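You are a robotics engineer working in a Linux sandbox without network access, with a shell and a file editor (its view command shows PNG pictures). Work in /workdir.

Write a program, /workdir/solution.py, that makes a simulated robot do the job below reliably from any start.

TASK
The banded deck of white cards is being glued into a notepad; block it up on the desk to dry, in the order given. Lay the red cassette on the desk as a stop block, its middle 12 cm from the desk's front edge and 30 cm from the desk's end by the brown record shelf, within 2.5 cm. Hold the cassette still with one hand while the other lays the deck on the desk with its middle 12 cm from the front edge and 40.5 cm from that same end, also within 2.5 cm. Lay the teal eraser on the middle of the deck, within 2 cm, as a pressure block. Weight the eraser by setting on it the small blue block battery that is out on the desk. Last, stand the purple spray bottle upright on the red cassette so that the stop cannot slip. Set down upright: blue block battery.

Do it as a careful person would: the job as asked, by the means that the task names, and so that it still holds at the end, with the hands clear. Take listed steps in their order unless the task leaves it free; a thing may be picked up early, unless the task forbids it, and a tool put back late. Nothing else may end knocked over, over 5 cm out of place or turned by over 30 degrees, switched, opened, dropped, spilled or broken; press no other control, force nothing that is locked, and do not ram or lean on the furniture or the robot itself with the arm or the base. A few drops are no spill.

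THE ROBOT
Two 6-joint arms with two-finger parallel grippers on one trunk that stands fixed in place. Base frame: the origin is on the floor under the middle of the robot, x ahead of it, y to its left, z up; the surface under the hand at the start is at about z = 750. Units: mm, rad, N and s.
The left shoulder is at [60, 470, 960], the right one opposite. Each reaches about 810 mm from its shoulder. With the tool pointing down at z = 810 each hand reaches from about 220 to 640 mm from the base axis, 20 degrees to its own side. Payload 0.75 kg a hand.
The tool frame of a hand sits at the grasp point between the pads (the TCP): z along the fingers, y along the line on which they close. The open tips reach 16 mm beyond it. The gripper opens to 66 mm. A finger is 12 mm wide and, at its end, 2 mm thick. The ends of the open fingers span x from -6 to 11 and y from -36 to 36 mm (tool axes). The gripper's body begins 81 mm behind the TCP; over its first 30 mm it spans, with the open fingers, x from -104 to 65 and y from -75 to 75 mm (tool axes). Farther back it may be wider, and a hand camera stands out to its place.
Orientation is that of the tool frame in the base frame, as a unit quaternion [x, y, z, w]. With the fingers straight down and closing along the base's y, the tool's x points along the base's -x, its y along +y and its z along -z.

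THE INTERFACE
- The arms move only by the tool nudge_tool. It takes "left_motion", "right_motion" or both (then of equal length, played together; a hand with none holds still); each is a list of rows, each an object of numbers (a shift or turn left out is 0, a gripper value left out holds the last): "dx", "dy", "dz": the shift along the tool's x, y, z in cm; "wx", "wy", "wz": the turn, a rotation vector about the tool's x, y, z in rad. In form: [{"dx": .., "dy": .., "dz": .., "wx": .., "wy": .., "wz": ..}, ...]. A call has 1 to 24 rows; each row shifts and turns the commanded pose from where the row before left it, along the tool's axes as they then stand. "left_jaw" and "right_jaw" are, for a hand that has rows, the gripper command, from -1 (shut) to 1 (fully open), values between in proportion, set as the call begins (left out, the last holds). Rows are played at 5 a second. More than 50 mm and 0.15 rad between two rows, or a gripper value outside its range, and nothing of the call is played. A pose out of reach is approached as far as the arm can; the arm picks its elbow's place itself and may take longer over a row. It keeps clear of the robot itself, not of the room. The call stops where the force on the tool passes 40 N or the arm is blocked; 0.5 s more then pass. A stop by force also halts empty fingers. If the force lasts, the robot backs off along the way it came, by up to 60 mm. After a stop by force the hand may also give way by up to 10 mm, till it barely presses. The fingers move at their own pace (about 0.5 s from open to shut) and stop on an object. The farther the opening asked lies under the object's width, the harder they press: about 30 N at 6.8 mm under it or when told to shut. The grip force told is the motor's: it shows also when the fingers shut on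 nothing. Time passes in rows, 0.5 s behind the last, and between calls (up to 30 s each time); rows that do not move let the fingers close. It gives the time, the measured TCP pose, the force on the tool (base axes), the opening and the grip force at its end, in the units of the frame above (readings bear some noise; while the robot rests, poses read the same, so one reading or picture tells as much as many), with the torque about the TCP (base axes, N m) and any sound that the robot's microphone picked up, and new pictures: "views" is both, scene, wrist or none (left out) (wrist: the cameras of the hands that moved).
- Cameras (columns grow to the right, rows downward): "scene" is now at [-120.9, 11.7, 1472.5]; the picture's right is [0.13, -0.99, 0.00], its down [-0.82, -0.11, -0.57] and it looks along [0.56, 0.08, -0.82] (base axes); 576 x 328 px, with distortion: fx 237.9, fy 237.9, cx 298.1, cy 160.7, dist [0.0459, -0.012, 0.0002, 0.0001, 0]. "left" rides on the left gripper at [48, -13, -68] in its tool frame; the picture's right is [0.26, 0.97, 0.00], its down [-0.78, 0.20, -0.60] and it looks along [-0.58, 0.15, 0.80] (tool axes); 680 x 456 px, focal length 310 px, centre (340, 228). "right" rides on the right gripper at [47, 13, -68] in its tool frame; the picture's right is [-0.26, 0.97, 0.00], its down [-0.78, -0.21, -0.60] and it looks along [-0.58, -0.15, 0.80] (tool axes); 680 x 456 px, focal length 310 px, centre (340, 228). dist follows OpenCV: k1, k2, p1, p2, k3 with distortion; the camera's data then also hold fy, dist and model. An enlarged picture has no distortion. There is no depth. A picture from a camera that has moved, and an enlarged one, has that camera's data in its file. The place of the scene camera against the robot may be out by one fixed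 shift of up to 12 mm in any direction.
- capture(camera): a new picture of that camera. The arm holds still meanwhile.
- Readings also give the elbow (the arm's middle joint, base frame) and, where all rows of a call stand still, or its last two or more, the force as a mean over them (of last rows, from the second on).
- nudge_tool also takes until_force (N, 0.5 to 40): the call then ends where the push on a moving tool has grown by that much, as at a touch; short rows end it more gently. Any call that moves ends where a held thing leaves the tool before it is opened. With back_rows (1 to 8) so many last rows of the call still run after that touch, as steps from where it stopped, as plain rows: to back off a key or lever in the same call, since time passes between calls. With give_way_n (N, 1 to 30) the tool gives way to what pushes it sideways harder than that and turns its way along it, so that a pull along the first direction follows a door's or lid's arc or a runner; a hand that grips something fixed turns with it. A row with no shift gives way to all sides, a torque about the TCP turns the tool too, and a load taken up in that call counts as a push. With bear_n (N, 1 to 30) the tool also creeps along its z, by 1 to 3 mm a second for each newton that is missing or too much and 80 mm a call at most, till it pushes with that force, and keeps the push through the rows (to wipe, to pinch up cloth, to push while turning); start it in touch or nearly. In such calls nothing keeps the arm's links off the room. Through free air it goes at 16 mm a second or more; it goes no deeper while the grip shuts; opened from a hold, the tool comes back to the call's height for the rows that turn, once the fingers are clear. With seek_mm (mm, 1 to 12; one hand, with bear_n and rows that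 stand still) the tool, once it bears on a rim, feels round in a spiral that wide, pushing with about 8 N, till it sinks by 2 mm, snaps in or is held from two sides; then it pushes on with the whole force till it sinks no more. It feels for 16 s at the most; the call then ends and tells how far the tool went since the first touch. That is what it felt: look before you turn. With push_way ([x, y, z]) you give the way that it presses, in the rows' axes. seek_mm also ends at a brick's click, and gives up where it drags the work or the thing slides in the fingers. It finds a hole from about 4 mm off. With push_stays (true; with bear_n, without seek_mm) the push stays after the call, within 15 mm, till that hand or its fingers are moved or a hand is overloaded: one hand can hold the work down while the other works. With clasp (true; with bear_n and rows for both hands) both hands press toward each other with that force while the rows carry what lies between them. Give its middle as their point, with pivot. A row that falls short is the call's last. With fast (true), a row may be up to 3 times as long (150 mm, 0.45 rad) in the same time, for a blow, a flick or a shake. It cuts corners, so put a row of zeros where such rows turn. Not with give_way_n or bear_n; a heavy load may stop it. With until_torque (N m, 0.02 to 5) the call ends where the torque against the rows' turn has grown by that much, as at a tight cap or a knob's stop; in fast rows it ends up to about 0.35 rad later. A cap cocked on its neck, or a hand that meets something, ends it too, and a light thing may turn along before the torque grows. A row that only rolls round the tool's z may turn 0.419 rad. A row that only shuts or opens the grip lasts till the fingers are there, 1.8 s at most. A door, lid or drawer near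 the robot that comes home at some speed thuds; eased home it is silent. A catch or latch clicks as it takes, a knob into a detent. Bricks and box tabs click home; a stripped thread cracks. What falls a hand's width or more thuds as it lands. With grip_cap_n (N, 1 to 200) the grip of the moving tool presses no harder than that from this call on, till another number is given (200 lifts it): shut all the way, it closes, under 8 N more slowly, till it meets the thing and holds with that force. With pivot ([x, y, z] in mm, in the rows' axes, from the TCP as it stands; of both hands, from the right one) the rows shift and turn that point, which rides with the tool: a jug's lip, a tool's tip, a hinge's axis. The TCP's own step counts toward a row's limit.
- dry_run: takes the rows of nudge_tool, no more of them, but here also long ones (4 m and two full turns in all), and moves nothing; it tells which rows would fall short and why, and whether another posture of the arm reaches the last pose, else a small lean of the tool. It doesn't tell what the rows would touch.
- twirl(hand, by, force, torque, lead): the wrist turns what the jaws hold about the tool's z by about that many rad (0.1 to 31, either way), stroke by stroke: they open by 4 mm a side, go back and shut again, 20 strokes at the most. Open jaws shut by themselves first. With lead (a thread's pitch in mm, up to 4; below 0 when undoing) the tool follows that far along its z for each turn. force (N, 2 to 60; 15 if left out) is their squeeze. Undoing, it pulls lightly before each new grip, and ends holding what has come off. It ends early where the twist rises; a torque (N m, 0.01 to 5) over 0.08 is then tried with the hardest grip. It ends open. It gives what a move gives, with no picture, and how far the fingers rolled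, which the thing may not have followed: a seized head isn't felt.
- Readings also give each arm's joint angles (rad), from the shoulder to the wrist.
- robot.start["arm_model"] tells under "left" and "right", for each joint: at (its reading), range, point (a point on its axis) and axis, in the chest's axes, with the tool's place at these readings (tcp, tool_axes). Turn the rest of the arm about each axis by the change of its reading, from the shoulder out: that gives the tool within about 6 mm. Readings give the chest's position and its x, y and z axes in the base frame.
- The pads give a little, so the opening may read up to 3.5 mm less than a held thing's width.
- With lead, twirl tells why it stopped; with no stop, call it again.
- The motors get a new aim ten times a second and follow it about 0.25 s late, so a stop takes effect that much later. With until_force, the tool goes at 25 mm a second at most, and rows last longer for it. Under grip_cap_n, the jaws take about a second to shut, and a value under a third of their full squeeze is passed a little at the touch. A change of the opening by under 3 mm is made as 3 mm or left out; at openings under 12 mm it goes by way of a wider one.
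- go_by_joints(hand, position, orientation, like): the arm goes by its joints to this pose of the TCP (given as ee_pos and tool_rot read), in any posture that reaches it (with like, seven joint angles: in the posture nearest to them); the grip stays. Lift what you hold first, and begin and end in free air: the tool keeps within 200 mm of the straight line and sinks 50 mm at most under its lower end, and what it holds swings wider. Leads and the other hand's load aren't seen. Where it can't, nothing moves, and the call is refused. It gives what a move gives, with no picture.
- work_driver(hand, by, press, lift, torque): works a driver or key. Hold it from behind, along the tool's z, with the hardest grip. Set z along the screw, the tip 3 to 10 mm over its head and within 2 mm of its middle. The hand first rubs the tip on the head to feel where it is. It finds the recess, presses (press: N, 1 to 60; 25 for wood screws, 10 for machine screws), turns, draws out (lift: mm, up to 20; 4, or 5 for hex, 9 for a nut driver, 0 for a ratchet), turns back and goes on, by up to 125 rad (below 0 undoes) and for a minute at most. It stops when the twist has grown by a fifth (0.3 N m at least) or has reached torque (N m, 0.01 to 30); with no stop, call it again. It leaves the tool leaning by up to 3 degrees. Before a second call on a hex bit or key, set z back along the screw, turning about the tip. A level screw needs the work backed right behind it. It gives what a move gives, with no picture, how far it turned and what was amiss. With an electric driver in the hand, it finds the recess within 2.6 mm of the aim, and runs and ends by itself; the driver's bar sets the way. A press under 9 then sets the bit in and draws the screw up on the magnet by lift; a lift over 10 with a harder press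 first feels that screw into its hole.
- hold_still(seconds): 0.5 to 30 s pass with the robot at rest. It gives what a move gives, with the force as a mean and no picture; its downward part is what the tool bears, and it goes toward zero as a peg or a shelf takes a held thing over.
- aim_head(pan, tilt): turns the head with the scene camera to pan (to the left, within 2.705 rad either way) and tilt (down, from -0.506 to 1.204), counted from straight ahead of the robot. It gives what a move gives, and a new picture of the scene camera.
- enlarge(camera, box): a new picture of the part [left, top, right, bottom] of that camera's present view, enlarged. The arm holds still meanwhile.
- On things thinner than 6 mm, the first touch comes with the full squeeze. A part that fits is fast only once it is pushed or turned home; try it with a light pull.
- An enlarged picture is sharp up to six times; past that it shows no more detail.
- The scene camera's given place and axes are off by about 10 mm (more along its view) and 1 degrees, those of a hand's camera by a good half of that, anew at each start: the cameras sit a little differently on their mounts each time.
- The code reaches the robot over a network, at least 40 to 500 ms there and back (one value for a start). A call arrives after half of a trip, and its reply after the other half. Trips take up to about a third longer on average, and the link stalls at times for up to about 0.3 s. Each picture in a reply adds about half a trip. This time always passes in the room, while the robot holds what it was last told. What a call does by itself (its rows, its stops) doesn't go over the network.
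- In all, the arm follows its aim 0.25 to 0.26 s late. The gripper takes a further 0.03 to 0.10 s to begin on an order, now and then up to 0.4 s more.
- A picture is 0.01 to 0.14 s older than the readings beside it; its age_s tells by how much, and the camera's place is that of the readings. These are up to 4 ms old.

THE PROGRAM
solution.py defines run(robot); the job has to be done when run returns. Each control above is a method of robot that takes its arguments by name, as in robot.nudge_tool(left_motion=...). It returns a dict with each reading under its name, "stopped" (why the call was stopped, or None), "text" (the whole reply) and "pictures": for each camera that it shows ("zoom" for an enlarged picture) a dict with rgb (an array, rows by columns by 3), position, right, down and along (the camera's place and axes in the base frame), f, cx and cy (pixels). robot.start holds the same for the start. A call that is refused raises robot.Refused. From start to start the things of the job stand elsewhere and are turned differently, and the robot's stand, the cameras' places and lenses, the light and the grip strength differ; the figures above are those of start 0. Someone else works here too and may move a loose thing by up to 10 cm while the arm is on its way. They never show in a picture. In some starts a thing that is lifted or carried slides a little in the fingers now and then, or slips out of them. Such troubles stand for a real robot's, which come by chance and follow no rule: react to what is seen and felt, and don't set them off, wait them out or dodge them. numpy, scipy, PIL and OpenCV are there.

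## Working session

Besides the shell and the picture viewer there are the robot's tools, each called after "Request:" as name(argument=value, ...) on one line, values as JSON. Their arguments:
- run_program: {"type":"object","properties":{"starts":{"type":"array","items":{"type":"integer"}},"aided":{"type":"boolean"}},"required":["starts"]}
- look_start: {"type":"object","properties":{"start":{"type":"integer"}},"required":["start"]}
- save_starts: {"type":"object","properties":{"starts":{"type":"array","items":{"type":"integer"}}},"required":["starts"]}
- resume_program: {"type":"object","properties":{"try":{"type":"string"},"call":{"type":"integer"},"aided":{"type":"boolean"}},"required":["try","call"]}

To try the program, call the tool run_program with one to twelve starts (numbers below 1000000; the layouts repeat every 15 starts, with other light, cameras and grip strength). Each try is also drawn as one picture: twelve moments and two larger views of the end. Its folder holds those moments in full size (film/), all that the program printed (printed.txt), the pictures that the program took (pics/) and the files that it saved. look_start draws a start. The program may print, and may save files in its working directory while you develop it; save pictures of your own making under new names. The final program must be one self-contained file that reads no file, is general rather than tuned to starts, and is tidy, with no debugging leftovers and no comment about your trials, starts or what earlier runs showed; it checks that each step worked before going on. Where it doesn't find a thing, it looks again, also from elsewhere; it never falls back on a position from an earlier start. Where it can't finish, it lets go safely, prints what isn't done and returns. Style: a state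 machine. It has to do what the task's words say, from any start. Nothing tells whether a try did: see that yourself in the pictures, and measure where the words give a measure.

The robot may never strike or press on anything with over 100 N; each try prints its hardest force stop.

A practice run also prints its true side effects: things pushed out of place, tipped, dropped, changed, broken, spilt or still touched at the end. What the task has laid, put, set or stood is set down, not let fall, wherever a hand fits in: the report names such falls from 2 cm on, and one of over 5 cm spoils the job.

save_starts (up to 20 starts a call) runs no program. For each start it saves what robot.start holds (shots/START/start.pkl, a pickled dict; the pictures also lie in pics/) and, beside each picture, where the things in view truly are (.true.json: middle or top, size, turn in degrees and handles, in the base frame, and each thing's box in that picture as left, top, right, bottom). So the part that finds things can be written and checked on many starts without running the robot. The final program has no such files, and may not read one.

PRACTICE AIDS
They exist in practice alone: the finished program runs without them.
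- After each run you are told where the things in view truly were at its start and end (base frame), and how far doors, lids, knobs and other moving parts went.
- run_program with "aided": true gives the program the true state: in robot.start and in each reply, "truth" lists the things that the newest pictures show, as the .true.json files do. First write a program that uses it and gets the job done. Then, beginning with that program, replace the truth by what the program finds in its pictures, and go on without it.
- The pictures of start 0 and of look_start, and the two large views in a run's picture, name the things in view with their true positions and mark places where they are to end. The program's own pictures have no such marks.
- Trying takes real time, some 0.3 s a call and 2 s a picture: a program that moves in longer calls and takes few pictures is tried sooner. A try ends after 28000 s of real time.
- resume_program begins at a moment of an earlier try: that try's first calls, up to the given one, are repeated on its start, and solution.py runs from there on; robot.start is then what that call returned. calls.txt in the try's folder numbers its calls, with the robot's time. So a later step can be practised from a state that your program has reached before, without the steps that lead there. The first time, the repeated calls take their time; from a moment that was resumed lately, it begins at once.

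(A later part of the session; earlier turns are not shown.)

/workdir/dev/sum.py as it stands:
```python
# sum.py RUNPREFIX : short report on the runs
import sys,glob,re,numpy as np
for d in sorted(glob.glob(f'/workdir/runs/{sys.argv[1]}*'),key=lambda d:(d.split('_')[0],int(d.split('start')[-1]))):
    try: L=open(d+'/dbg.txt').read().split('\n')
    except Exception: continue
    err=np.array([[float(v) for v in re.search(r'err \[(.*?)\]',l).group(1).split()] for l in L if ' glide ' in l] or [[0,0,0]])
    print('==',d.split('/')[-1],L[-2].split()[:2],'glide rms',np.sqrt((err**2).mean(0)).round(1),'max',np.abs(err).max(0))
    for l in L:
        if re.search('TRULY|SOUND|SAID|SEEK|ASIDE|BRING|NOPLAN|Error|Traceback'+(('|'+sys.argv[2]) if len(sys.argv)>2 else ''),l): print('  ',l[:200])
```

Request:
run_program(starts=[106,107,108,109,110,111,112,113,114,115,116,117])

```text
start 106: the program ran to its end; ended at 469 s after 223 calls; force stops 0; side effects: none; picture: runs/022_start106/film.png
truly, at the start (base frame, mm): cassette middle [404.0, 250.0, 755.0], turned -90.0 degrees; desk front top [445.0, -650.0, 750.0], turned -90.0 degrees; banded card deck middle [423.0, -129.0, 755.0], turned -90.0 degrees; eraser middle [540.0, -113.0, 756.0], turned -90.0 degrees; block battery middle [555.0, 55.0, 774.0], turned -166.0 degrees; desk cleaner bottle middle [568.0, 208.0, 862.0], turned 117.0 degrees; desk cleaner bottle trigger middle [582.0, 181.0, 930.0], turned to -0.0 degrees (shut 0.0, open 20.0); card reader middle [685.0, -50.0, 763.0], turned -90.0 degrees; memory card middle [656.0, 41.0, 751.0], turned -80.0 degrees
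truly, at the end (base frame, mm): cassette middle [419.0, 97.0, 755.0], turned -90.0 degrees; desk front top [445.0, -650.0, 750.0], turned -90.0 degrees; banded card deck middle [417.0, -7.0, 755.0], turned -89.0 degrees; eraser middle [419.0, -4.0, 767.0], turned -90.0 degrees; block battery middle [420.0, -5.0, 797.0], turned 90.0 degrees; desk cleaner bottle middle [420.0, 89.0, 872.0], turned 90.0 degrees
truly, parts that move: desk cleaner bottle trigger turns from 0 (shut) to 20 (open) degrees: -0 at the start, -0 to -0 on the way, -0 at the end; tape rewind key slides from 0 (shut) to 2 (open) mm: -0 at the start, -0 to -0 on the way, -0 at the end; tape play key slides from 0 (shut) to 2 (open) mm: -0 at the start, -0 to -0 on the way, -0 at the end; tape forward key slides from 0 (shut) to 2 (open) mm: -0 at the start, -0 to -0 on the way, -0 at the end; top drawer unit drawer slides from 0 (shut) to 455 (open) mm: 0 at the start, 0 to 0 on the way, 0 at the end; pitch wheel turns from -40 (shut) to 40 (open) degrees: -0 at the start, -0 to -0 on the way, -0 at the end; modulation wheel turns from 0 (shut) to 80 (open) degrees: -0 at the start, -0 to -0 on the way, -0 at the end; volume slider slides from 0 (shut) to 44 (open) mm: 22 at the start, 22 to 22 on the way, 22 at the end
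done
t 469.3 calls 223 views 77 cpu 31

start 107: the program ran to its end; ended at 623 s after 297 calls; force stops 0; side effects: none; picture: runs/022_start107/film.png
truly, at the start (base frame, mm): cassette middle [374.0, 153.0, 755.0], turned -90.0 degrees; desk front top [445.0, -750.0, 750.0], turned -90.0 degrees; banded card deck middle [352.0, -179.0, 755.0], turned -90.0 degrees; eraser middle [505.0, -286.0, 756.0], turned -90.0 degrees; block battery middle [510.0, -74.0, 774.0], turned -170.0 degrees; desk cleaner bottle middle [488.0, 131.0, 862.0], turned -58.0 degrees; desk cleaner bottle trigger middle [471.0, 157.0, 930.0], turned to -0.0 degrees (shut 0.0, open 20.0); memory card middle [656.0, -59.0, 751.0], turned -80.0 degrees; card reader middle [685.0, -150.0, 763.0], turned -90.0 degrees; memory card middle [666.0, -12.0, 751.0], turned -105.0 degrees; usb dock middle [700.0, -270.0, 764.0], turned -90.0 degrees; usb stick middle [655.0, -384.0, 754.0], turned -20.0 degrees; reader cord middle [733.0, -217.0, 754.0]; crumpled paper ball middle [651.0, 241.0, 770.0], turned -90.0 degrees; usb stick middle [697.0, -370.0, 754.0], turned -12.0 degrees
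truly, at the end (base frame, mm): cassette middle [419.0, -6.0, 755.0], turned 90.0 degrees; desk front top [445.0, -750.0, 750.0], turned -90.0 degrees; banded card deck middle [433.0, -110.0, 755.0], turned -90.0 degrees; eraser middle [434.0, -107.0, 767.0], turned -90.0 degrees; block battery middle [436.0, -106.0, 797.0], turned -90.0 degrees; desk cleaner bottle middle [422.0, 6.0, 872.0], turned -90.0 degrees
truly, parts that move: desk cleaner bottle trigger turns from 0 (shut) to 20 (open) degrees: -0 at the start, -0 to -0 on the way, -0 at the end; top drawer unit drawer slides from 0 (shut) to 455 (open) mm: 0 at the start, 0 to 0 on the way, 0 at the end; tape rewind key slides from 0 (shut) to 2 (open) mm: -0 at the start, -0 to -0 on the way, -0 at the end; tape play key slides from 0 (shut) to 2 (open) mm: -0 at the start, -0 to -0 on the way, -0 at the end; microphone switch turns from -10 (shut) to 10 (open) degrees: -10 at the start, -10 to -10 on the way, -10 at the end
CHECK: the eraser is not in its place
done
t 622.4 calls 297 views 102 cpu 34

start 108: the program ran to its end; ended at 428 s after 220 calls; force stops 0; side effects: none; picture: runs/022_start108/film.png
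truly, at the start (base frame, mm): cassette middle [332.0, 147.0, 755.0], turned -90.0 degrees; desk front top [395.0, -700.0, 750.0], turned -90.0 degrees; banded card deck middle [304.0, -210.0, 755.0], turned -90.0 degrees; eraser middle [474.0, -163.0, 756.0], turned -90.0 degrees; block battery middle [478.0, 57.0, 774.0], turned 88.0 degrees; desk cleaner bottle middle [433.0, 228.0, 862.0], turned -48.0 degrees; desk cleaner bottle trigger middle [413.0, 251.0, 930.0], turned to -0.0 degrees (shut 0.0, open 20.0); crumpled paper ball middle [601.0, 291.0, 770.0], turned -90.0 degrees; memory card middle [616.0, 38.0, 751.0], turned -105.0 degrees; card reader middle [635.0, -100.0, 763.0], turned -90.0 degrees; mobile phone middle [670.0, 200.0, 754.0], turned -84.0 degrees; memory card middle [606.0, -9.0, 751.0], turned -80.0 degrees; usb dock middle [650.0, -220.0, 764.0], turned -90.0 degrees
truly, at the end (base frame, mm): cassette middle [374.0, 44.0, 755.0], turned -90.0 degrees; desk front top [395.0, -700.0, 750.0], turned -90.0 degrees; banded card deck middle [368.0, -64.0, 755.0], turned -90.0 degrees; eraser middle [367.0, -63.0, 767.0], turned -90.0 degrees; block battery middle [366.0, -64.0, 797.0], turned 88.0 degrees; desk cleaner bottle middle [375.0, 50.0, 872.0], turned -89.0 degrees; desk cleaner bottle trigger middle [374.0, 80.0, 940.0], turned to -0.0 degrees (shut 0.0, open 20.0)
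truly, parts that move: desk cleaner bottle trigger turns from 0 (shut) to 20 (open) degrees: -0 at the start, -0 to -0 on the way, -0 at the end; tape play key slides from 0 (shut) to 2 (open) mm: -0 at the start, -0 to -0 on the way, -0 at the end; tape rewind key slides from 0 (shut) to 2 (open) mm: -0 at the start, -0 to -0 on the way, -0 at the end; tape forward key slides from 0 (shut) to 2 (open) mm: -0 at the start, -0 to -0 on the way, -0 at the end; top drawer unit drawer slides from 0 (shut) to 455 (open) mm: 0 at the start, 0 to 0 on the way, 0 at the end; pitch wheel turns from -40 (shut) to 40 (open) degrees: -0 at the start, -0 to -0 on the way, -0 at the end; microphone switch turns from -10 (shut) to 10 (open) degrees: -10 at the start, -10 to -10 on the way, -10 at the end; tape eject key slides from 0 (shut) to 2 (open) mm: -0 at the start, -0 to -0 on the way, -0 at the end
done
t 428.1 calls 220 views 78 cpu 28

start 109: the program ran to its end; ended at 584 s after 273 calls; force stops 0; side effects: none; picture: runs/022_start109/film.png
truly, at the start (base frame, mm): cassette middle [325.0, 247.0, 755.0], turned -90.0 degrees; desk front top [395.0, -650.0, 750.0], turned -90.0 degrees; banded card deck middle [342.0, -97.0, 755.0], turned -90.0 degrees; eraser middle [493.0, -217.0, 756.0], turned -90.0 degrees; block battery middle [466.0, 40.0, 774.0], turned -124.0 degrees; desk cleaner bottle middle [440.0, 278.0, 862.0], turned 17.0 degrees; desk cleaner bottle trigger middle [410.0, 269.0, 930.0], turned to -0.0 degrees (shut 0.0, open 20.0); crumpled paper ball middle [601.0, 341.0, 770.0], turned -90.0 degrees; card reader middle [635.0, -50.0, 763.0], turned -90.0 degrees; memory card middle [606.0, 41.0, 751.0], turned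 -80.0 degrees; usb dock middle [650.0, -170.0, 764.0], turned -90.0 degrees; memory card middle [616.0, 88.0, 751.0], turned -105.0 degrees; usb stick middle [605.0, -284.0, 754.0], turned -20.0 degrees; reader cord middle [683.0, -117.0, 754.0]; mobile phone middle [670.0, 250.0, 754.0], turned -84.0 degrees; usb stick middle [647.0, -270.0, 754.0], turned -12.0 degrees
truly, at the end (base frame, mm): cassette middle [372.0, 94.0, 755.0], turned -89.0 degrees; desk front top [395.0, -650.0, 750.0], turned -90.0 degrees; banded card deck middle [366.0, -11.0, 755.0], turned -90.0 degrees; eraser middle [365.0, -7.0, 767.0], turned -90.0 degrees; block battery middle [367.0, -9.0, 797.0], turned -92.0 degrees; desk cleaner bottle middle [370.0, 88.0, 872.0], turned 91.0 degrees; desk cleaner bottle trigger middle [370.0, 57.0, 940.0], turned to -0.0 degrees (shut 0.0, open 20.0)
truly, parts that move: desk cleaner bottle trigger turns from 0 (shut) to 20 (open) degrees: -0 at the start, -0 to -0 on the way, -0 at the end; tape stop key slides from 0 (shut) to 2 (open) mm: -0 at the start, -0 to -0 on the way, -0 at the end; tape forward key slides from 0 (shut) to 2 (open) mm: -0 at the start, -0 to -0 on the way, -0 at the end; tape eject key slides from 0 (shut) to 2 (open) mm: -0 at the start, -0 to -0 on the way, -0 at the end; top drawer unit drawer slides from 0 (shut) to 455 (open) mm: 0 at the start, 0 to 0 on the way, 0 at the end; tape rewind key slides from 0 (shut) to 2 (open) mm: -0 at the start, -0 to -0 on the way, -0 at the end; tape play key slides from 0 (shut) to 2 (open) mm: -0 at the start, -0 to -0 on the way, -0 at the end; pitch wheel turns from -40 (shut) to 40 (open) degrees: -0 at the start, -0 to -0 on the way, -0 at the end
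CARRY: stopped in row 6 (right hand): the held thing left the tool; the commanded pose is now the measured one
done
t 583.5 calls 273 views 90 cpu 35

start 110: the program ran to its end; ended at 477 s after 210 calls; force stops 0; side effects: none; picture: runs/022_start110/film.png
truly, at the start (base frame, mm): cassette middle [324.0, 165.0, 755.0], turned -90.0 degrees; desk front top [395.0, -650.0, 750.0], turned -90.0 degrees; banded card deck middle [328.0, -118.0, 755.0], turned -90.0 degrees; eraser middle [462.0, -76.0, 756.0], turned -90.0 degrees; block battery middle [476.0, 31.0, 774.0], turned -73.0 degrees; desk cleaner bottle middle [442.0, 197.0, 862.0], turned -178.0 degrees; card reader middle [635.0, -50.0, 763.0], turned -90.0 degrees; usb dock middle [650.0, -170.0, 764.0], turned -90.0 degrees; memory card middle [606.0, 41.0, 751.0], turned -80.0 degrees; usb stick middle [605.0, -284.0, 754.0], turned -20.0 degrees; reader cord middle [683.0, -117.0, 754.0]; memory card middle [616.0, 88.0, 751.0], turned -105.0 degrees; usb stick middle [647.0, -270.0, 754.0], turned -12.0 degrees
truly, at the end (base frame, mm): cassette middle [368.0, 101.0, 755.0], turned -90.0 degrees; desk front top [395.0, -650.0, 750.0], turned -90.0 degrees; banded card deck middle [365.0, -5.0, 755.0], turned -90.0 degrees; eraser middle [365.0, -1.0, 767.0], turned -90.0 degrees; block battery middle [365.0, -2.0, 797.0], turned -88.0 degrees; desk cleaner bottle middle [367.0, 110.0, 872.0], turned -90.0 degrees; desk cleaner bottle trigger middle [367.0, 140.0, 940.0], turned to -0.0 degrees (shut 0.0, open 20.0)
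truly, parts that move: desk cleaner bottle trigger turns from 0 (shut) to 20 (open) degrees: -0 at the start, -0 to -0 on the way, -0 at the end; tape stop key slides from 0 (shut) to 2 (open) mm: -0 at the start, -0 to -0 on the way, -0 at the end; top drawer unit drawer slides from 0 (shut) to 455 (open) mm: 0 at the start, 0 to 0 on the way, 0 at the end; tape rewind key slides from 0 (shut) to 2 (open) mm: -0 at the start, -0 to -0 on the way, -0 at the end; tape play key slides from 0 (shut) to 2 (open) mm: -0 at the start, -0 to -0 on the way, -0 at the end; pitch wheel turns from -40 (shut) to 40 (open) degrees: -0 at the start, -0 to -0 on the way, -0 at the end; tape forward key slides from 0 (shut) to 2 (open) mm: -0 at the start, -0 to -0 on the way, -0 at the end; octave down button slides from 0 (shut) to 2 (open) mm: -0 at the start, -0 to -0 on the way, -0 at the end
done
t 476.4 calls 210 views 70 cpu 28

start 111: the program ran to its end; ended at 595 s after 286 calls; force stops 0; side effects: none; picture: runs/022_start111/film.png
truly, at the start (base frame, mm): cassette middle [290.0, 119.0, 755.0], turned -90.0 degrees; desk front top [345.0, -750.0, 750.0], turned -90.0 degrees; banded card deck middle [278.0, -191.0, 755.0], turned -90.0 degrees; eraser middle [446.0, -252.0, 756.0], turned -90.0 degrees; block battery middle [419.0, 15.0, 774.0], turned 82.0 degrees; desk cleaner bottle middle [432.0, 195.0, 862.0], turned -64.0 degrees; desk cleaner bottle trigger middle [419.0, 222.0, 930.0], turned to -0.0 degrees (shut 0.0, open 20.0); crumpled paper ball middle [551.0, 241.0, 770.0], turned -90.0 degrees; memory card middle [556.0, -59.0, 751.0], turned -80.0 degrees; card reader middle [585.0, -150.0, 763.0], turned -90.0 degrees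; memory card middle [566.0, -12.0, 751.0], turned -105.0 degrees; usb dock middle [600.0, -270.0, 764.0], turned -90.0 degrees; mobile phone middle [620.0, 150.0, 754.0], turned -84.0 degrees; reader cord middle [633.0, -217.0, 754.0]; usb stick middle [555.0, -384.0, 754.0], turned -20.0 degrees; usb stick middle [597.0, -370.0, 754.0], turned -12.0 degrees
truly, at the end (base frame, mm): cassette middle [326.0, -13.0, 755.0], turned -90.0 degrees; desk front top [345.0, -750.0, 750.0], turned -90.0 degrees; banded card deck middle [318.0, -116.0, 755.0], turned -91.0 degrees; eraser middle [319.0, -113.0, 767.0], turned -91.0 degrees; block battery middle [321.0, -111.0, 797.0], turned 89.0 degrees; desk cleaner bottle middle [328.0, -4.0, 872.0], turned -90.0 degrees; desk cleaner bottle trigger middle [328.0, 27.0, 940.0], turned to -0.0 degrees (shut 0.0, open 20.0)
truly, parts that move: desk cleaner bottle trigger turns from 0 (shut) to 20 (open) degrees: -0 at the start, -0 to -0 on the way, -0 at the end; pitch wheel turns from -40 (shut) to 40 (open) degrees: -0 at the start, -0 to -0 on the way, -0 at the end; tape rewind key slides from 0 (shut) to 2 (open) mm: -0 at the start, -0 to -0 on the way, -0 at the end; tape stop key slides from 0 (shut) to 2 (open) mm: -0 at the start, -0 to -0 on the way, -0 at the end; tape eject key slides from 0 (shut) to 2 (open) mm: -0 at the start, -0 to -0 on the way, -0 at the end; tape forward key slides from 0 (shut) to 2 (open) mm: -0 at the start, -0 to -0 on the way, -0 at the end; tape play key slides from 0 (shut) to 2 (open) mm: -0 at the start, -0 to -0 on the way, -0 at the end; microphone switch turns from -10 (shut) to 10 (open) degrees: -10 at the start, -10 to -10 on the way, -10 at the end
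CARRY: stopped in row 9 (right hand): the held thing left the tool; the commanded pose is now the measured one
done
t 594.3 calls 286 views 93 cpu 30

start 112: the program ran to its end; ended at 525 s after 246 calls; force stops 0; side effects: none; picture: runs/022_start112/film.png
truly, at the start (base frame, mm): cassette middle [430.0, 174.0, 755.0], turned -90.0 degrees; desk front top [445.0, -650.0, 750.0], turned -90.0 degrees; banded card deck middle [416.0, -123.0, 755.0], turned -90.0 degrees; eraser middle [526.0, -102.0, 756.0], turned -90.0 degrees; block battery middle [508.0, 101.0, 774.0], turned 66.0 degrees; desk cleaner bottle middle [564.0, 231.0, 862.0], turned -107.0 degrees; desk cleaner bottle trigger middle [573.0, 260.0, 930.0], turned to -0.0 degrees (shut 0.0, open 20.0); crumpled paper ball middle [651.0, 341.0, 770.0], turned -90.0 degrees; memory card middle [666.0, 88.0, 751.0], turned -105.0 degrees; memory card middle [656.0, 41.0, 751.0], turned -80.0 degrees; mobile phone middle [720.0, 250.0, 754.0], turned -84.0 degrees
truly, at the end (base frame, mm): cassette middle [417.0, 97.0, 755.0], turned 90.0 degrees; desk front top [445.0, -650.0, 750.0], turned -90.0 degrees; banded card deck middle [418.0, -7.0, 755.0], turned -90.0 degrees; eraser middle [421.0, -5.0, 767.0], turned -90.0 degrees; block battery middle [423.0, -7.0, 797.0], turned -90.0 degrees; desk cleaner bottle middle [419.0, 106.0, 872.0], turned -90.0 degrees; desk cleaner bottle trigger middle [419.0, 136.0, 940.0], turned to -0.0 degrees (shut 0.0, open 20.0)
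truly, parts that move: desk cleaner bottle trigger turns from 0 (shut) to 20 (open) degrees: -0 at the start, -0 to -0 on the way, -0 at the end; top drawer unit drawer slides from 0 (shut) to 455 (open) mm: 0 at the start, 0 to 0 on the way, 0 at the end; tape play key slides from 0 (shut) to 2 (open) mm: -0 at the start, -0 to -0 on the way, -0 at the end; tape rewind key slides from 0 (shut) to 2 (open) mm: -0 at the start, -0 to -0 on the way, -0 at the end; tape forward key slides from 0 (shut) to 2 (open) mm: -0 at the start, -0 to -0 on the way, -0 at the end; pitch wheel turns from -40 (shut) to 40 (open) degrees: -0 at the start, -0 to -0 on the way, -0 at the end; modulation wheel turns from 0 (shut) to 80 (open) degrees: -0 at the start, -0 to -0 on the way, -0 at the end; volume slider slides from 0 (shut) to 44 (open) mm: 22 at the start, 22 to 22 on the way, 22 at the end
done
t 524.4 calls 246 views 83 cpu 28

start 113: the program ran to its end; ended at 587 s after 229 calls; force stops 0; side effects: none; picture: runs/022_start113/film.png
truly, at the start (base frame, mm): cassette middle [336.0, 68.0, 755.0], turned -90.0 degrees; desk front top [395.0, -750.0, 750.0], turned -90.0 degrees; banded card deck middle [335.0, -252.0, 755.0], turned -90.0 degrees; eraser middle [488.0, -238.0, 756.0], turned -90.0 degrees; block battery middle [514.0, -61.0, 774.0], turned -64.0 degrees; desk cleaner bottle middle [461.0, 168.0, 862.0], turned -1.0 degrees; desk cleaner bottle trigger middle [430.0, 168.0, 930.0], turned to -0.0 degrees (shut 0.0, open 20.0); card reader middle [635.0, -150.0, 763.0], turned -90.0 degrees; usb dock middle [650.0, -270.0, 764.0], turned -90.0 degrees; usb stick middle [605.0, -384.0, 754.0], turned -20.0 degrees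; memory card middle [606.0, -59.0, 751.0], turned -80.0 degrees; usb stick middle [647.0, -370.0, 754.0], turned -12.0 degrees
truly, at the end (base frame, mm): cassette middle [369.0, -8.0, 755.0], turned -91.0 degrees; desk front top [395.0, -750.0, 750.0], turned -90.0 degrees; banded card deck middle [365.0, -109.0, 755.0], turned -91.0 degrees; eraser middle [366.0, -107.0, 767.0], turned -90.0 degrees; block battery middle [368.0, -105.0, 797.0], turned -88.0 degrees; desk cleaner bottle middle [368.0, -1.0, 872.0], turned -90.0 degrees
truly, parts that move: desk cleaner bottle trigger turns from 0 (shut) to 20 (open) degrees: -0 at the start, -0 to -0 on the way, -0 at the end; tape rewind key slides from 0 (shut) to 2 (open) mm: -0 at the start, -0 to -0 on the way, -0 at the end; top drawer unit drawer slides from 0 (shut) to 455 (open) mm: 0 at the start, 0 to 0 on the way, 0 at the end; microphone switch turns from -10 (shut) to 10 (open) degrees: -10 at the start, -10 to -10 on the way, -10 at the end; pitch wheel turns from -40 (shut) to 40 (open) degrees: -0 at the start, -0 to -0 on the way, -0 at the end; tape eject key slides from 0 (shut) to 2 (open) mm: -0 at the start, -0 to -0 on the way, -0 at the end; tape stop key slides from 0 (shut) to 2 (open) mm: -0 at the start, -0 to -0 on the way, -0 at the end; tape forward key slides from 0 (shut) to 2 (open) mm: -0 at the start, -0 to -0 on the way, -0 at the end
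done
t 585.7 calls 229 views 78 cpu 27

start 114: the program ran to its end; ended at 514 s after 233 calls; force stops 0; side effects: none; picture: runs/022_start114/film.png
truly, at the start (base frame, mm): cassette middle [306.0, 110.0, 755.0], turned -90.0 degrees; desk front top [395.0, -750.0, 750.0], turned -90.0 degrees; banded card deck middle [313.0, -232.0, 755.0], turned -90.0 degrees; eraser middle [409.0, -281.0, 756.0], turned -90.0 degrees; block battery middle [476.0, -57.0, 774.0], turned -39.0 degrees; desk cleaner bottle middle [474.0, 188.0, 862.0], turned 131.0 degrees; desk cleaner bottle trigger middle [494.0, 165.0, 930.0], turned to -0.0 degrees (shut 0.0, open 20.0); crumpled paper ball middle [601.0, 241.0, 770.0], turned -90.0 degrees; memory card middle [616.0, -12.0, 751.0], turned -105.0 degrees; memory card middle [606.0, -59.0, 751.0], turned -80.0 degrees; mobile phone middle [670.0, 150.0, 754.0], turned -84.0 degrees; card reader middle [635.0, -150.0, 763.0], turned -90.0 degrees; usb dock middle [650.0, -270.0, 764.0], turned -90.0 degrees; usb stick middle [605.0, -384.0, 754.0], turned -20.0 degrees; cassette middle [720.0, 20.0, 755.0], turned -82.0 degrees
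truly, at the end (base frame, mm): cassette middle [367.0, -2.0, 755.0], turned -90.0 degrees; desk front top [395.0, -750.0, 750.0], turned -90.0 degrees; banded card deck middle [366.0, -108.0, 755.0], turned -90.0 degrees; eraser middle [366.0, -108.0, 767.0], turned -89.0 degrees; block battery middle [366.0, -106.0, 797.0], turned -87.0 degrees; desk cleaner bottle middle [368.0, -13.0, 872.0], turned 90.0 degrees; desk cleaner bottle trigger middle [368.0, -43.0, 940.0], turned to -0.0 degrees (shut 0.0, open 20.0)
truly, parts that move: desk cleaner bottle trigger turns from 0 (shut) to 20 (open) degrees: -0 at the start, -0 to -0 on the way, -0 at the end; tape rewind key slides from 0 (shut) to 2 (open) mm: -0 at the start, -0 to -0 on the way, -0 at the end; top drawer unit drawer slides from 0 (shut) to 455 (open) mm: 0 at the start, 0 to 0 on the way, 0 at the end; pitch wheel turns from -40 (shut) to 40 (open) degrees: -0 at the start, -0 to -0 on the way, -0 at the end; microphone switch turns from -10 (shut) to 10 (open) degrees: -10 at the start, -10 to -10 on the way, -10 at the end; tape eject key slides from 0 (shut) to 2 (open) mm: -0 at the start, -0 to -0 on the way, -0 at the end; tape play key slides from 0 (shut) to 2 (open) mm: -0 at the start, -0 to -0 on the way, -0 at the end
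done
t 514.1 calls 233 views 81 cpu 29

start 115: the program ran to its end; ended at 523 s after 221 calls; force stops 0; side effects: none; picture: runs/022_start115/film.png
truly, at the start (base frame, mm): cassette middle [387.0, 148.0, 755.0], turned -90.0 degrees; desk front top [445.0, -700.0, 750.0], turned -90.0 degrees; banded card deck middle [387.0, -202.0, 755.0], turned -90.0 degrees; eraser middle [530.0, -150.0, 756.0], turned -90.0 degrees; block battery middle [507.0, 4.0, 774.0], turned -130.0 degrees; desk cleaner bottle middle [501.0, 189.0, 862.0], turned -42.0 degrees; desk cleaner bottle trigger middle [478.0, 209.0, 930.0], turned to -0.0 degrees (shut 0.0, open 20.0); memory card middle [656.0, -9.0, 751.0], turned -80.0 degrees; card reader middle [685.0, -100.0, 763.0], turned -90.0 degrees; memory card middle [666.0, 38.0, 751.0], turned -105.0 degrees; usb dock middle [700.0, -220.0, 764.0], turned -90.0 degrees; usb stick middle [655.0, -334.0, 754.0], turned -20.0 degrees
truly, at the end (base frame, mm): cassette middle [422.0, 44.0, 755.0], turned 90.0 degrees; desk front top [445.0, -700.0, 750.0], turned -90.0 degrees; banded card deck middle [417.0, -60.0, 755.0], turned -90.0 degrees; eraser middle [419.0, -56.0, 767.0], turned -90.0 degrees; block battery middle [419.0, -56.0, 797.0], turned -92.0 degrees; desk cleaner bottle middle [422.0, 51.0, 872.0], turned -90.0 degrees; desk cleaner bottle trigger middle [422.0, 82.0, 940.0], turned to -0.0 degrees (shut 0.0, open 20.0)
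truly, parts that move: desk cleaner bottle trigger turns from 0 (shut) to 20 (open) degrees: -0 at the start, -0 to -0 on the way, -0 at the end; tape rewind key slides from 0 (shut) to 2 (open) mm: -0 at the start, -0 to -0 on the way, -0 at the end; top drawer unit drawer slides from 0 (shut) to 455 (open) mm: 0 at the start, 0 to 0 on the way, 0 at the end; tape play key slides from 0 (shut) to 2 (open) mm: -0 at the start, -0 to -0 on the way, -0 at the end; tape forward key slides from 0 (shut) to 2 (open) mm: -0 at the start, -0 to -0 on the way, -0 at the end; pitch wheel turns from -40 (shut) to 40 (open) degrees: -0 at the start, -0 to -0 on the way, -0 at the end; microphone switch turns from -10 (shut) to 10 (open) degrees: -10 at the start, -10 to -10 on the way, -10 at the end; tape eject key slides from 0 (shut) to 2 (open) mm: -0 at the start, -0 to -0 on the way, -0 at the end
done
t 522.3 calls 221 views 74 cpu 25

start 116: the program ran to its end; ended at 514 s after 229 calls; force stops 0; side effects: none; picture: runs/022_start116/film.png
truly, at the start (base frame, mm): cassette middle [344.0, 79.0, 755.0], turned -90.0 degrees; desk front top [395.0, -750.0, 750.0], turned -90.0 degrees; banded card deck middle [354.0, -230.0, 755.0], turned -90.0 degrees; eraser middle [499.0, -215.0, 756.0], turned -90.0 degrees; block battery middle [499.0, 13.0, 774.0], turned -74.0 degrees; desk cleaner bottle middle [513.0, 219.0, 862.0], turned 180.0 degrees; desk cleaner bottle trigger middle [543.0, 219.0, 930.0], turned to -0.0 degrees (shut 0.0, open 20.0); card reader middle [635.0, -150.0, 763.0], turned -90.0 degrees; memory card middle [606.0, -59.0, 751.0], turned -80.0 degrees
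truly, at the end (base frame, mm): cassette middle [368.0, -5.0, 755.0], turned -88.0 degrees; desk front top [395.0, -750.0, 750.0], turned -90.0 degrees; banded card deck middle [367.0, -108.0, 755.0], turned -89.0 degrees; eraser middle [368.0, -103.0, 767.0], turned -89.0 degrees; block battery middle [369.0, -106.0, 797.0], turned -89.0 degrees; desk cleaner bottle middle [368.0, -15.0, 872.0], turned 92.0 degrees; desk cleaner bottle trigger middle [369.0, -46.0, 940.0], turned to -0.0 degrees (shut 0.0, open 20.0)
truly, parts that move: desk cleaner bottle trigger turns from 0 (shut) to 20 (open) degrees: -0 at the start, -0 to -0 on the way, -0 at the end; top drawer unit drawer slides from 0 (shut) to 455 (open) mm: 0 at the start, 0 to 0 on the way, 0 at the end; tape rewind key slides from 0 (shut) to 2 (open) mm: -0 at the start, -0 to -0 on the way, -0 at the end; microphone switch turns from -10 (shut) to 10 (open) degrees: -10 at the start, -10 to -10 on the way, -10 at the end; tape eject key slides from 0 (shut) to 2 (open) mm: -0 at the start, -0 to -0 on the way, -0 at the end; tape stop key slides from 0 (shut) to 2 (open) mm: -0 at the start, -0 to -0 on the way, -0 at the end
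done
t 513.0 calls 229 views 78 cpu 25

start 117: the program ran to its end; ended at 496 s after 233 calls; force stops 0; side effects: none; picture: runs/022_start117/film.png
truly, at the start (base frame, mm): cassette middle [325.0, 110.0, 755.0], turned -90.0 degrees; desk front top [395.0, -700.0, 750.0], turned -90.0 degrees; banded card deck middle [324.0, -136.0, 755.0], turned -90.0 degrees; eraser middle [411.0, -154.0, 756.0], turned -90.0 degrees; block battery middle [498.0, 12.0, 774.0], turned 37.0 degrees; desk cleaner bottle middle [495.0, 96.0, 862.0], turned 66.0 degrees; desk cleaner bottle trigger middle [482.0, 68.0, 930.0], turned to -0.0 degrees (shut 0.0, open 20.0); crumpled paper ball middle [601.0, 291.0, 770.0], turned -90.0 degrees; memory card middle [616.0, 38.0, 751.0], turned -105.0 degrees; memory card middle [606.0, -9.0, 751.0], turned -80.0 degrees; mobile phone middle [670.0, 200.0, 754.0], turned -84.0 degrees; cassette middle [720.0, 70.0, 755.0], turned -82.0 degrees; card reader middle [635.0, -100.0, 763.0], turned -90.0 degrees
truly, at the end (base frame, mm): cassette middle [369.0, 47.0, 755.0], turned -90.0 degrees; desk front top [395.0, -700.0, 750.0], turned -90.0 degrees; banded card deck middle [365.0, -57.0, 755.0], turned -90.0 degrees; eraser middle [365.0, -53.0, 767.0], turned -90.0 degrees; block battery middle [366.0, -53.0, 797.0], turned 89.0 degrees; desk cleaner bottle middle [368.0, 41.0, 872.0], turned 89.0 degrees
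truly, parts that move: desk cleaner bottle trigger turns from 0 (shut) to 20 (open) degrees: -0 at the start, -0 to -0 on the way, -0 at the end; top drawer unit drawer slides from 0 (shut) to 455 (open) mm: 0 at the start, 0 to 0 on the way, 0 at the end; tape rewind key slides from 0 (shut) to 2 (open) mm: -0 at the start, -0 to -0 on the way, -0 at the end; tape play key slides from 0 (shut) to 2 (open) mm: -0 at the start, -0 to -0 on the way, -0 at the end; tape stop key slides from 0 (shut) to 2 (open) mm: -0 at the start, -0 to -0 on the way, -0 at the end
done
t 495.6 calls 233 views 83 cpu 28
```

```bash
cd /workdir && python3 dev/sum.py 022 | cut -c1-190; grep -n "deck\|eraser\|SAID\|TRULY" runs/022_start107/dbg.txt | sed -n '8,70p' | cut -c1-170
```

```text
== 022_start106 ['469.3', '#223'] glide rms [1.1 1.  2.3] max [2.8 2.2 9.3]
    469.3 #223 SAID done
    469.3 #223 SAID t 469.3 calls 223 views 77 cpu 31
== 022_start107 ['622.4', '#297'] glide rms [1.3 1.2 2.9] max [4.  4.5 9.1]
    160.4 #54 NOPLAN cassette
    160.4 #54 NOPLAN cassette
    160.4 #54 NOPLAN cassette
    160.4 #54 NOPLAN cassette
    160.4 #54 PUT_ASIDE bottle
    396.5 #182 SEEK eraser
    415.6 #189 SAID CHECK: the eraser is not in its place
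    424.8 #194 SEEK deck
    622.4 #297 SAID done
    622.4 #297 SAID t 622.4 calls 297 views 102 cpu 34
== 022_start108 ['428.1', '#220'] glide rms [1.3 1.3 2.3] max [3.8 3.1 7.7]
    428.1 #220 SAID done
    428.1 #220 SAID t 428.1 calls 220 views 78 cpu 28
== 022_start109 ['583.5', '#273'] glide rms [1.1 1.1 2.4] max [3.4 3.1 9.9]
    283.0 #115 SAID CARRY: stopped in row 6 (right hand): the held thing left the tool; the commanded pose is now the measured one
    310.6 #128 SEEK deck
    583.5 #273 SAID done
    583.5 #273 SAID t 583.5 calls 273 views 90 cpu 35
== 022_start110 ['476.4', '#210'] glide rms [1.1 0.9 2.6] max [2.6 2.2 9.5]
    476.4 #210 SAID done
    476.4 #210 SAID t 476.4 calls 210 views 70 cpu 28
== 022_start111 ['594.3', '#286'] glide rms [1.2 1.3 2.5] max [ 3.   3.4 11.3]
    283.9 #112 SAID CARRY: stopped in row 9 (right hand): the held thing left the tool; the commanded pose is now the measured one
    310.9 #125 SEEK deck
    594.3 #286 SAID done
    594.3 #286 SAID t 594.3 calls 286 views 93 cpu 30
== 022_start112 ['524.4', '#246'] glide rms [1.4 1.3 3. ] max [3.7 4.1 8.7]
    524.4 #246 SAID done
    524.4 #246 SAID t 524.4 calls 246 views 83 cpu 28
== 022_start113 ['585.7', '#229'] glide rms [1.1 1.1 2.7] max [ 3.4  2.6 11.3]
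    585.7 #229 SAID done
    585.7 #229 SAID t 585.7 calls 229 views 78 cpu 27
== 022_start114 ['514.1', '#233'] glide rms [0.9 1.1 2.8] max [ 3.1  2.5 13.8]
    195.7 #62 SEEK cassette
    514.1 #233 SAID done
    514.1 #233 SAID t 514.1 calls 233 views 81 cpu 29
== 022_start115 ['522.3', '#221'] glide rms [1.2 1.3 2.6] max [ 3.3  4.2 11. ]
    522.3 #221 SAID done
    522.3 #221 SAID t 522.3 calls 221 views 74 cpu 25
== 022_start116 ['513.0', '#229'] glide rms [1.1 1.2 2.9] max [ 2.6  3.6 13.9]
    513.0 #229 SAID done
    513.0 #229 SAID t 513.0 calls 229 views 78 cpu 25
== 022_start117 ['495.6', '#233'] glide rms [1.1 1.3 3.1] max [ 3.5  5.2 11.2]
    495.6 #233 SAID done
    495.6 #233 SAID t 495.6 calls 233 views 83 cpu 28
51: 160.4 #54 search eraser [19] True (507.2 -285.1 750.0 y-91.9 t0.0)  sup 0.78 shown 1.00
267: 182.4 #57 watch 20 cass 0.84/1.00 deck 0.87/1.00 eras 0.79/1.00 batt 0.89/1.00 bott 0.87/0.99 
272: 185.7 #60 watch 22 cass 0.84/1.00 deck 0.88/1.00 eras 0.77/1.00 batt 0.89/1.00 bott 0.79/0.93 
309: 224.9 #87 watch 32 cass 0.74/0.80 deck 0.88/1.00 eras 0.78/1.00 batt 0.91/1.00 bott 0.33/0.05 
351: 284.9 #119 watch 41 deck 0.88/1.00 eras 0.79/1.00 batt 0.90/1.00 bott 0.65/0.29 cass 0.89/0.95 
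365: 296.8 #126 PLAN deck right (354.1 -181.9 768.0 y90.3 t0.0) -> (417.0 -113.6 768.0 y90.0 t0.0) grip 0 
369: 304.7 #130 watch 45 deck 0.85/0.84 eras 0.50/0.10 batt 0.90/1.00 bott 0.42/0.20 cass 0.85/0.73 
371: 305.9 #131 refit deck [46] True (354.1 -178.7 749.9 y-89.7 t0.0)  sup 0.69 shown 1.00
374: 309.3 #133 refit deck [47] True (354.2 -178.6 749.5 y-89.8 t0.0)  sup 0.66 shown 0.98
375: 309.3 #133 refit deck [46, 47] True (354.2 -178.7 749.6 y-89.8 t0.1)  sup 0.69 shown 1.98
384: 322.9 #140 load deck [ 0.  -0.4 -0.8  0.  -0.  -0.2] (344.9 -177.5 770.5 y-90.0 t0.3)  gap 57.0
388: 326.8 #142 load deck [-0.1 -0.4 -0.7  0.  -0.  -0.3] (414.7 -110.2 769.7 y-90.0 t0.1)  gap 57.0
402: 342.6 #152 refit deck [51, 52] True (418.6 -109.9 750.6 y-89.9 t0.0)  sup 0.72 shown 1.91
406: 347.8 #154 PLAN eraser right (507.1 -288.4 768.4 y88.1 t0.0) -> (418.6 -113.2 780.3 y90.1 t0.0) grip 0 
411: 358.7 #159 watch 53 eras 0.77/1.00 batt 0.85/1.00 bott 0.81/1.00 cass 0.90/1.00 deck 0.82/1.00 
413: 360.0 #160 refit eraser [54] True (507.4 -286.5 749.5 y-89.3 t0.0)  sup 0.75 shown 1.00
416: 363.4 #162 refit eraser [55] True (507.4 -286.3 749.4 y-87.8 t0.0)  sup 0.63 shown 1.00
417: 363.4 #162 refit eraser [54, 55] True (507.4 -286.4 749.3 y-88.5 t0.0)  sup 0.72 shown 2.00
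425: 372.7 #168 load eraser [ 1.7 -0.2  1.7  0.  -0.   0. ] (508.8 -285.5 779.1 y-88.0 t0.7)  gap 21.0
428: 377.1 #170 load eraser [ 1.9 -0.2  1.7  0.  -0.   0. ] (453.7 -178.2 776.9 y-89.2 t0.5)  gap 21.0
429: 377.1 #170 refit deck [57] True (418.3 -110.1 750.3 y-90.0 t0.0)  sup 0.72 shown 0.57
432: 380.7 #172 load eraser [ 2.2 -0.2  1.   0.  -0.   0.1] (418.1 -109.4 773.7 y-89.9 t0.2)  gap 20.8
433: 380.7 #172 refit deck [58] True (418.0 -109.5 750.3 y-90.1 t0.0)  sup 0.57 shown 0.30
446: 396.5 #182 refit eraser [60, 61] False (418.2 -109.4 761.3 y-90.4 t0.0)  sup 0.26 shown 2.00
447: 396.5 #182     find eraser (432.9 -107.8 760.8 y-91.4 t0.0) 0.49
448: 396.5 #182 trace eraser [60, 61] True (432.9 -107.8 760.8 y-91.4 t0.0)  sup 0.55 shown 2.00
449: 396.5 #182 refit eraser [60, 61] True (433.1 -109.1 758.3 y-91.3 t0.0)  sup 0.60 shown 2.00
450: 396.5 #182 SEEK eraser
454: 415.6 #189     find eraser (494.6 -82.5 750.0 y-151.5 t0.0) 0.26
455: 415.6 #189     find eraser (432.8 -107.0 761.2 y-91.5 t0.0) 0.81
456: 415.6 #189     find eraser (437.0 46.4 760.1 y-33.9 t0.0) 0.25
457: 415.6 #189 search eraser [62, 63, 64] True (432.8 -107.0 761.2 y-91.5 t0.0)  sup 0.84 shown 3.00
458: 415.6 #189 SAID CHECK: the eraser is not in its place
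463: 419.6 #192 watch 65 batt 0.89/1.00 bott 0.83/1.00 cass 0.90/1.00 deck 0.22/0.64 eras 0.87/0.69 DOUBT deck
466: 424.8 #194 watch 66 batt 0.91/1.00 bott 0.82/1.00 cass 0.90/1.00 deck 0.85/0.60 eras 0.90/1.00 DOUBT deck
467: 424.8 #194 SEEK deck
471: 448.8 #202     find deck (435.1 -109.2 751.1 y-89.7 t0.0) 0.78
472: 448.8 #202 search deck [67, 68, 69] True (435.1 -109.2 751.1 y-89.7 t0.0)  sup 0.85 shown 2.61
474: 448.8 #202 PLAN eraser right (432.9 -105.9 780.2 y-91.5 t10.0) -> (435.1 -108.1 781.2 y-89.7 t10.0) grip 0 
478: 457.1 #206 watch 70 batt 0.88/1.00 bott 0.83/1.00 cass 0.90/1.00 deck 0.85/0.59 eras 0.90/1.00 
480: 458.4 #207 refit eraser [71] True (433.2 -107.9 761.3 y-91.5 t0.0)  sup 0.80 shown 1.00
483: 461.8 #209 refit eraser [72] True (433.3 -108.1 761.5 y-91.7 t0.0)  sup 0.80 shown 1.00
484: 461.8 #209 refit eraser [71, 72] True (433.2 -108.1 761.6 y-91.6 t0.0)  sup 0.84 shown 2.00
493: 472.5 #216 load eraser [ 0.  -0.3  2.6 -0.   0.  -0.1] (429.2 -108.3 771.7 y-91.7 t0.7)  gap 20.8
494: 472.5 #216 refit deck [73] True (435.0 -108.5 750.1 y-89.9 t0.0)  sup 0.60 shown 0.56
508: 491.1 #227 refit eraser [75, 76] True (435.6 -107.3 761.4 y-90.0 t0.0)  sup 0.81 shown 2.00
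514: 497.3 #230 watch 77 batt 0.81/0.43 bott 0.81/1.00 cass 0.90/1.00 deck 0.86/0.62 eras 0.89/1.00 
529: 512.9 #239 refit eraser [80] True (436.1 -107.0 761.3 y-89.9 t0.0)  sup 0.61 shown 0.24
533: 538.2 #245 refit eraser [81] True (435.6 -106.6 761.2 y-89.8 t0.0)  sup 0.73 shown 0.28
554: 572.2 #262 watch 85 bott 0.81/1.00 cass 0.90/1.00 deck 0.86/0.62 eras 0.78/0.43 batt 0.79/1.00 
559: 575.5 #265 watch 87 bott 0.77/0.86 cass 0.90/1.00 deck 0.86/0.62 eras 0.79/0.43 batt 0.77/1.00 
580: 596.0 #280 watch 94 cass 0.89/0.93 deck 0.86/0.62 eras 0.80/0.48 batt 0.74/1.00 DOUBT bottle
587: 600.0 #284 watch 97 cass 0.81/0.42 deck 0.86/0.62 eras 0.79/0.43 batt 0.76/1.00 DOUBT bottle
604: 622.4 #297 watch 101 cass 0.70/0.24 deck 0.85/0.62 eras 0.78/0.45 batt 0.81/1.00 bott 0.87/1.00 
605: 622.4 #297 SAID done
607: 622.4 #297 END deck (435.0 -108.5 750.1 y-89.9 t0.0) 
608: 622.4 #297 END eraser (435.6 -106.6 761.2 y-89.8 t0.0) 
611: 622.4 #297 SAID t 622.4 calls 297 views 102 cpu 34
```

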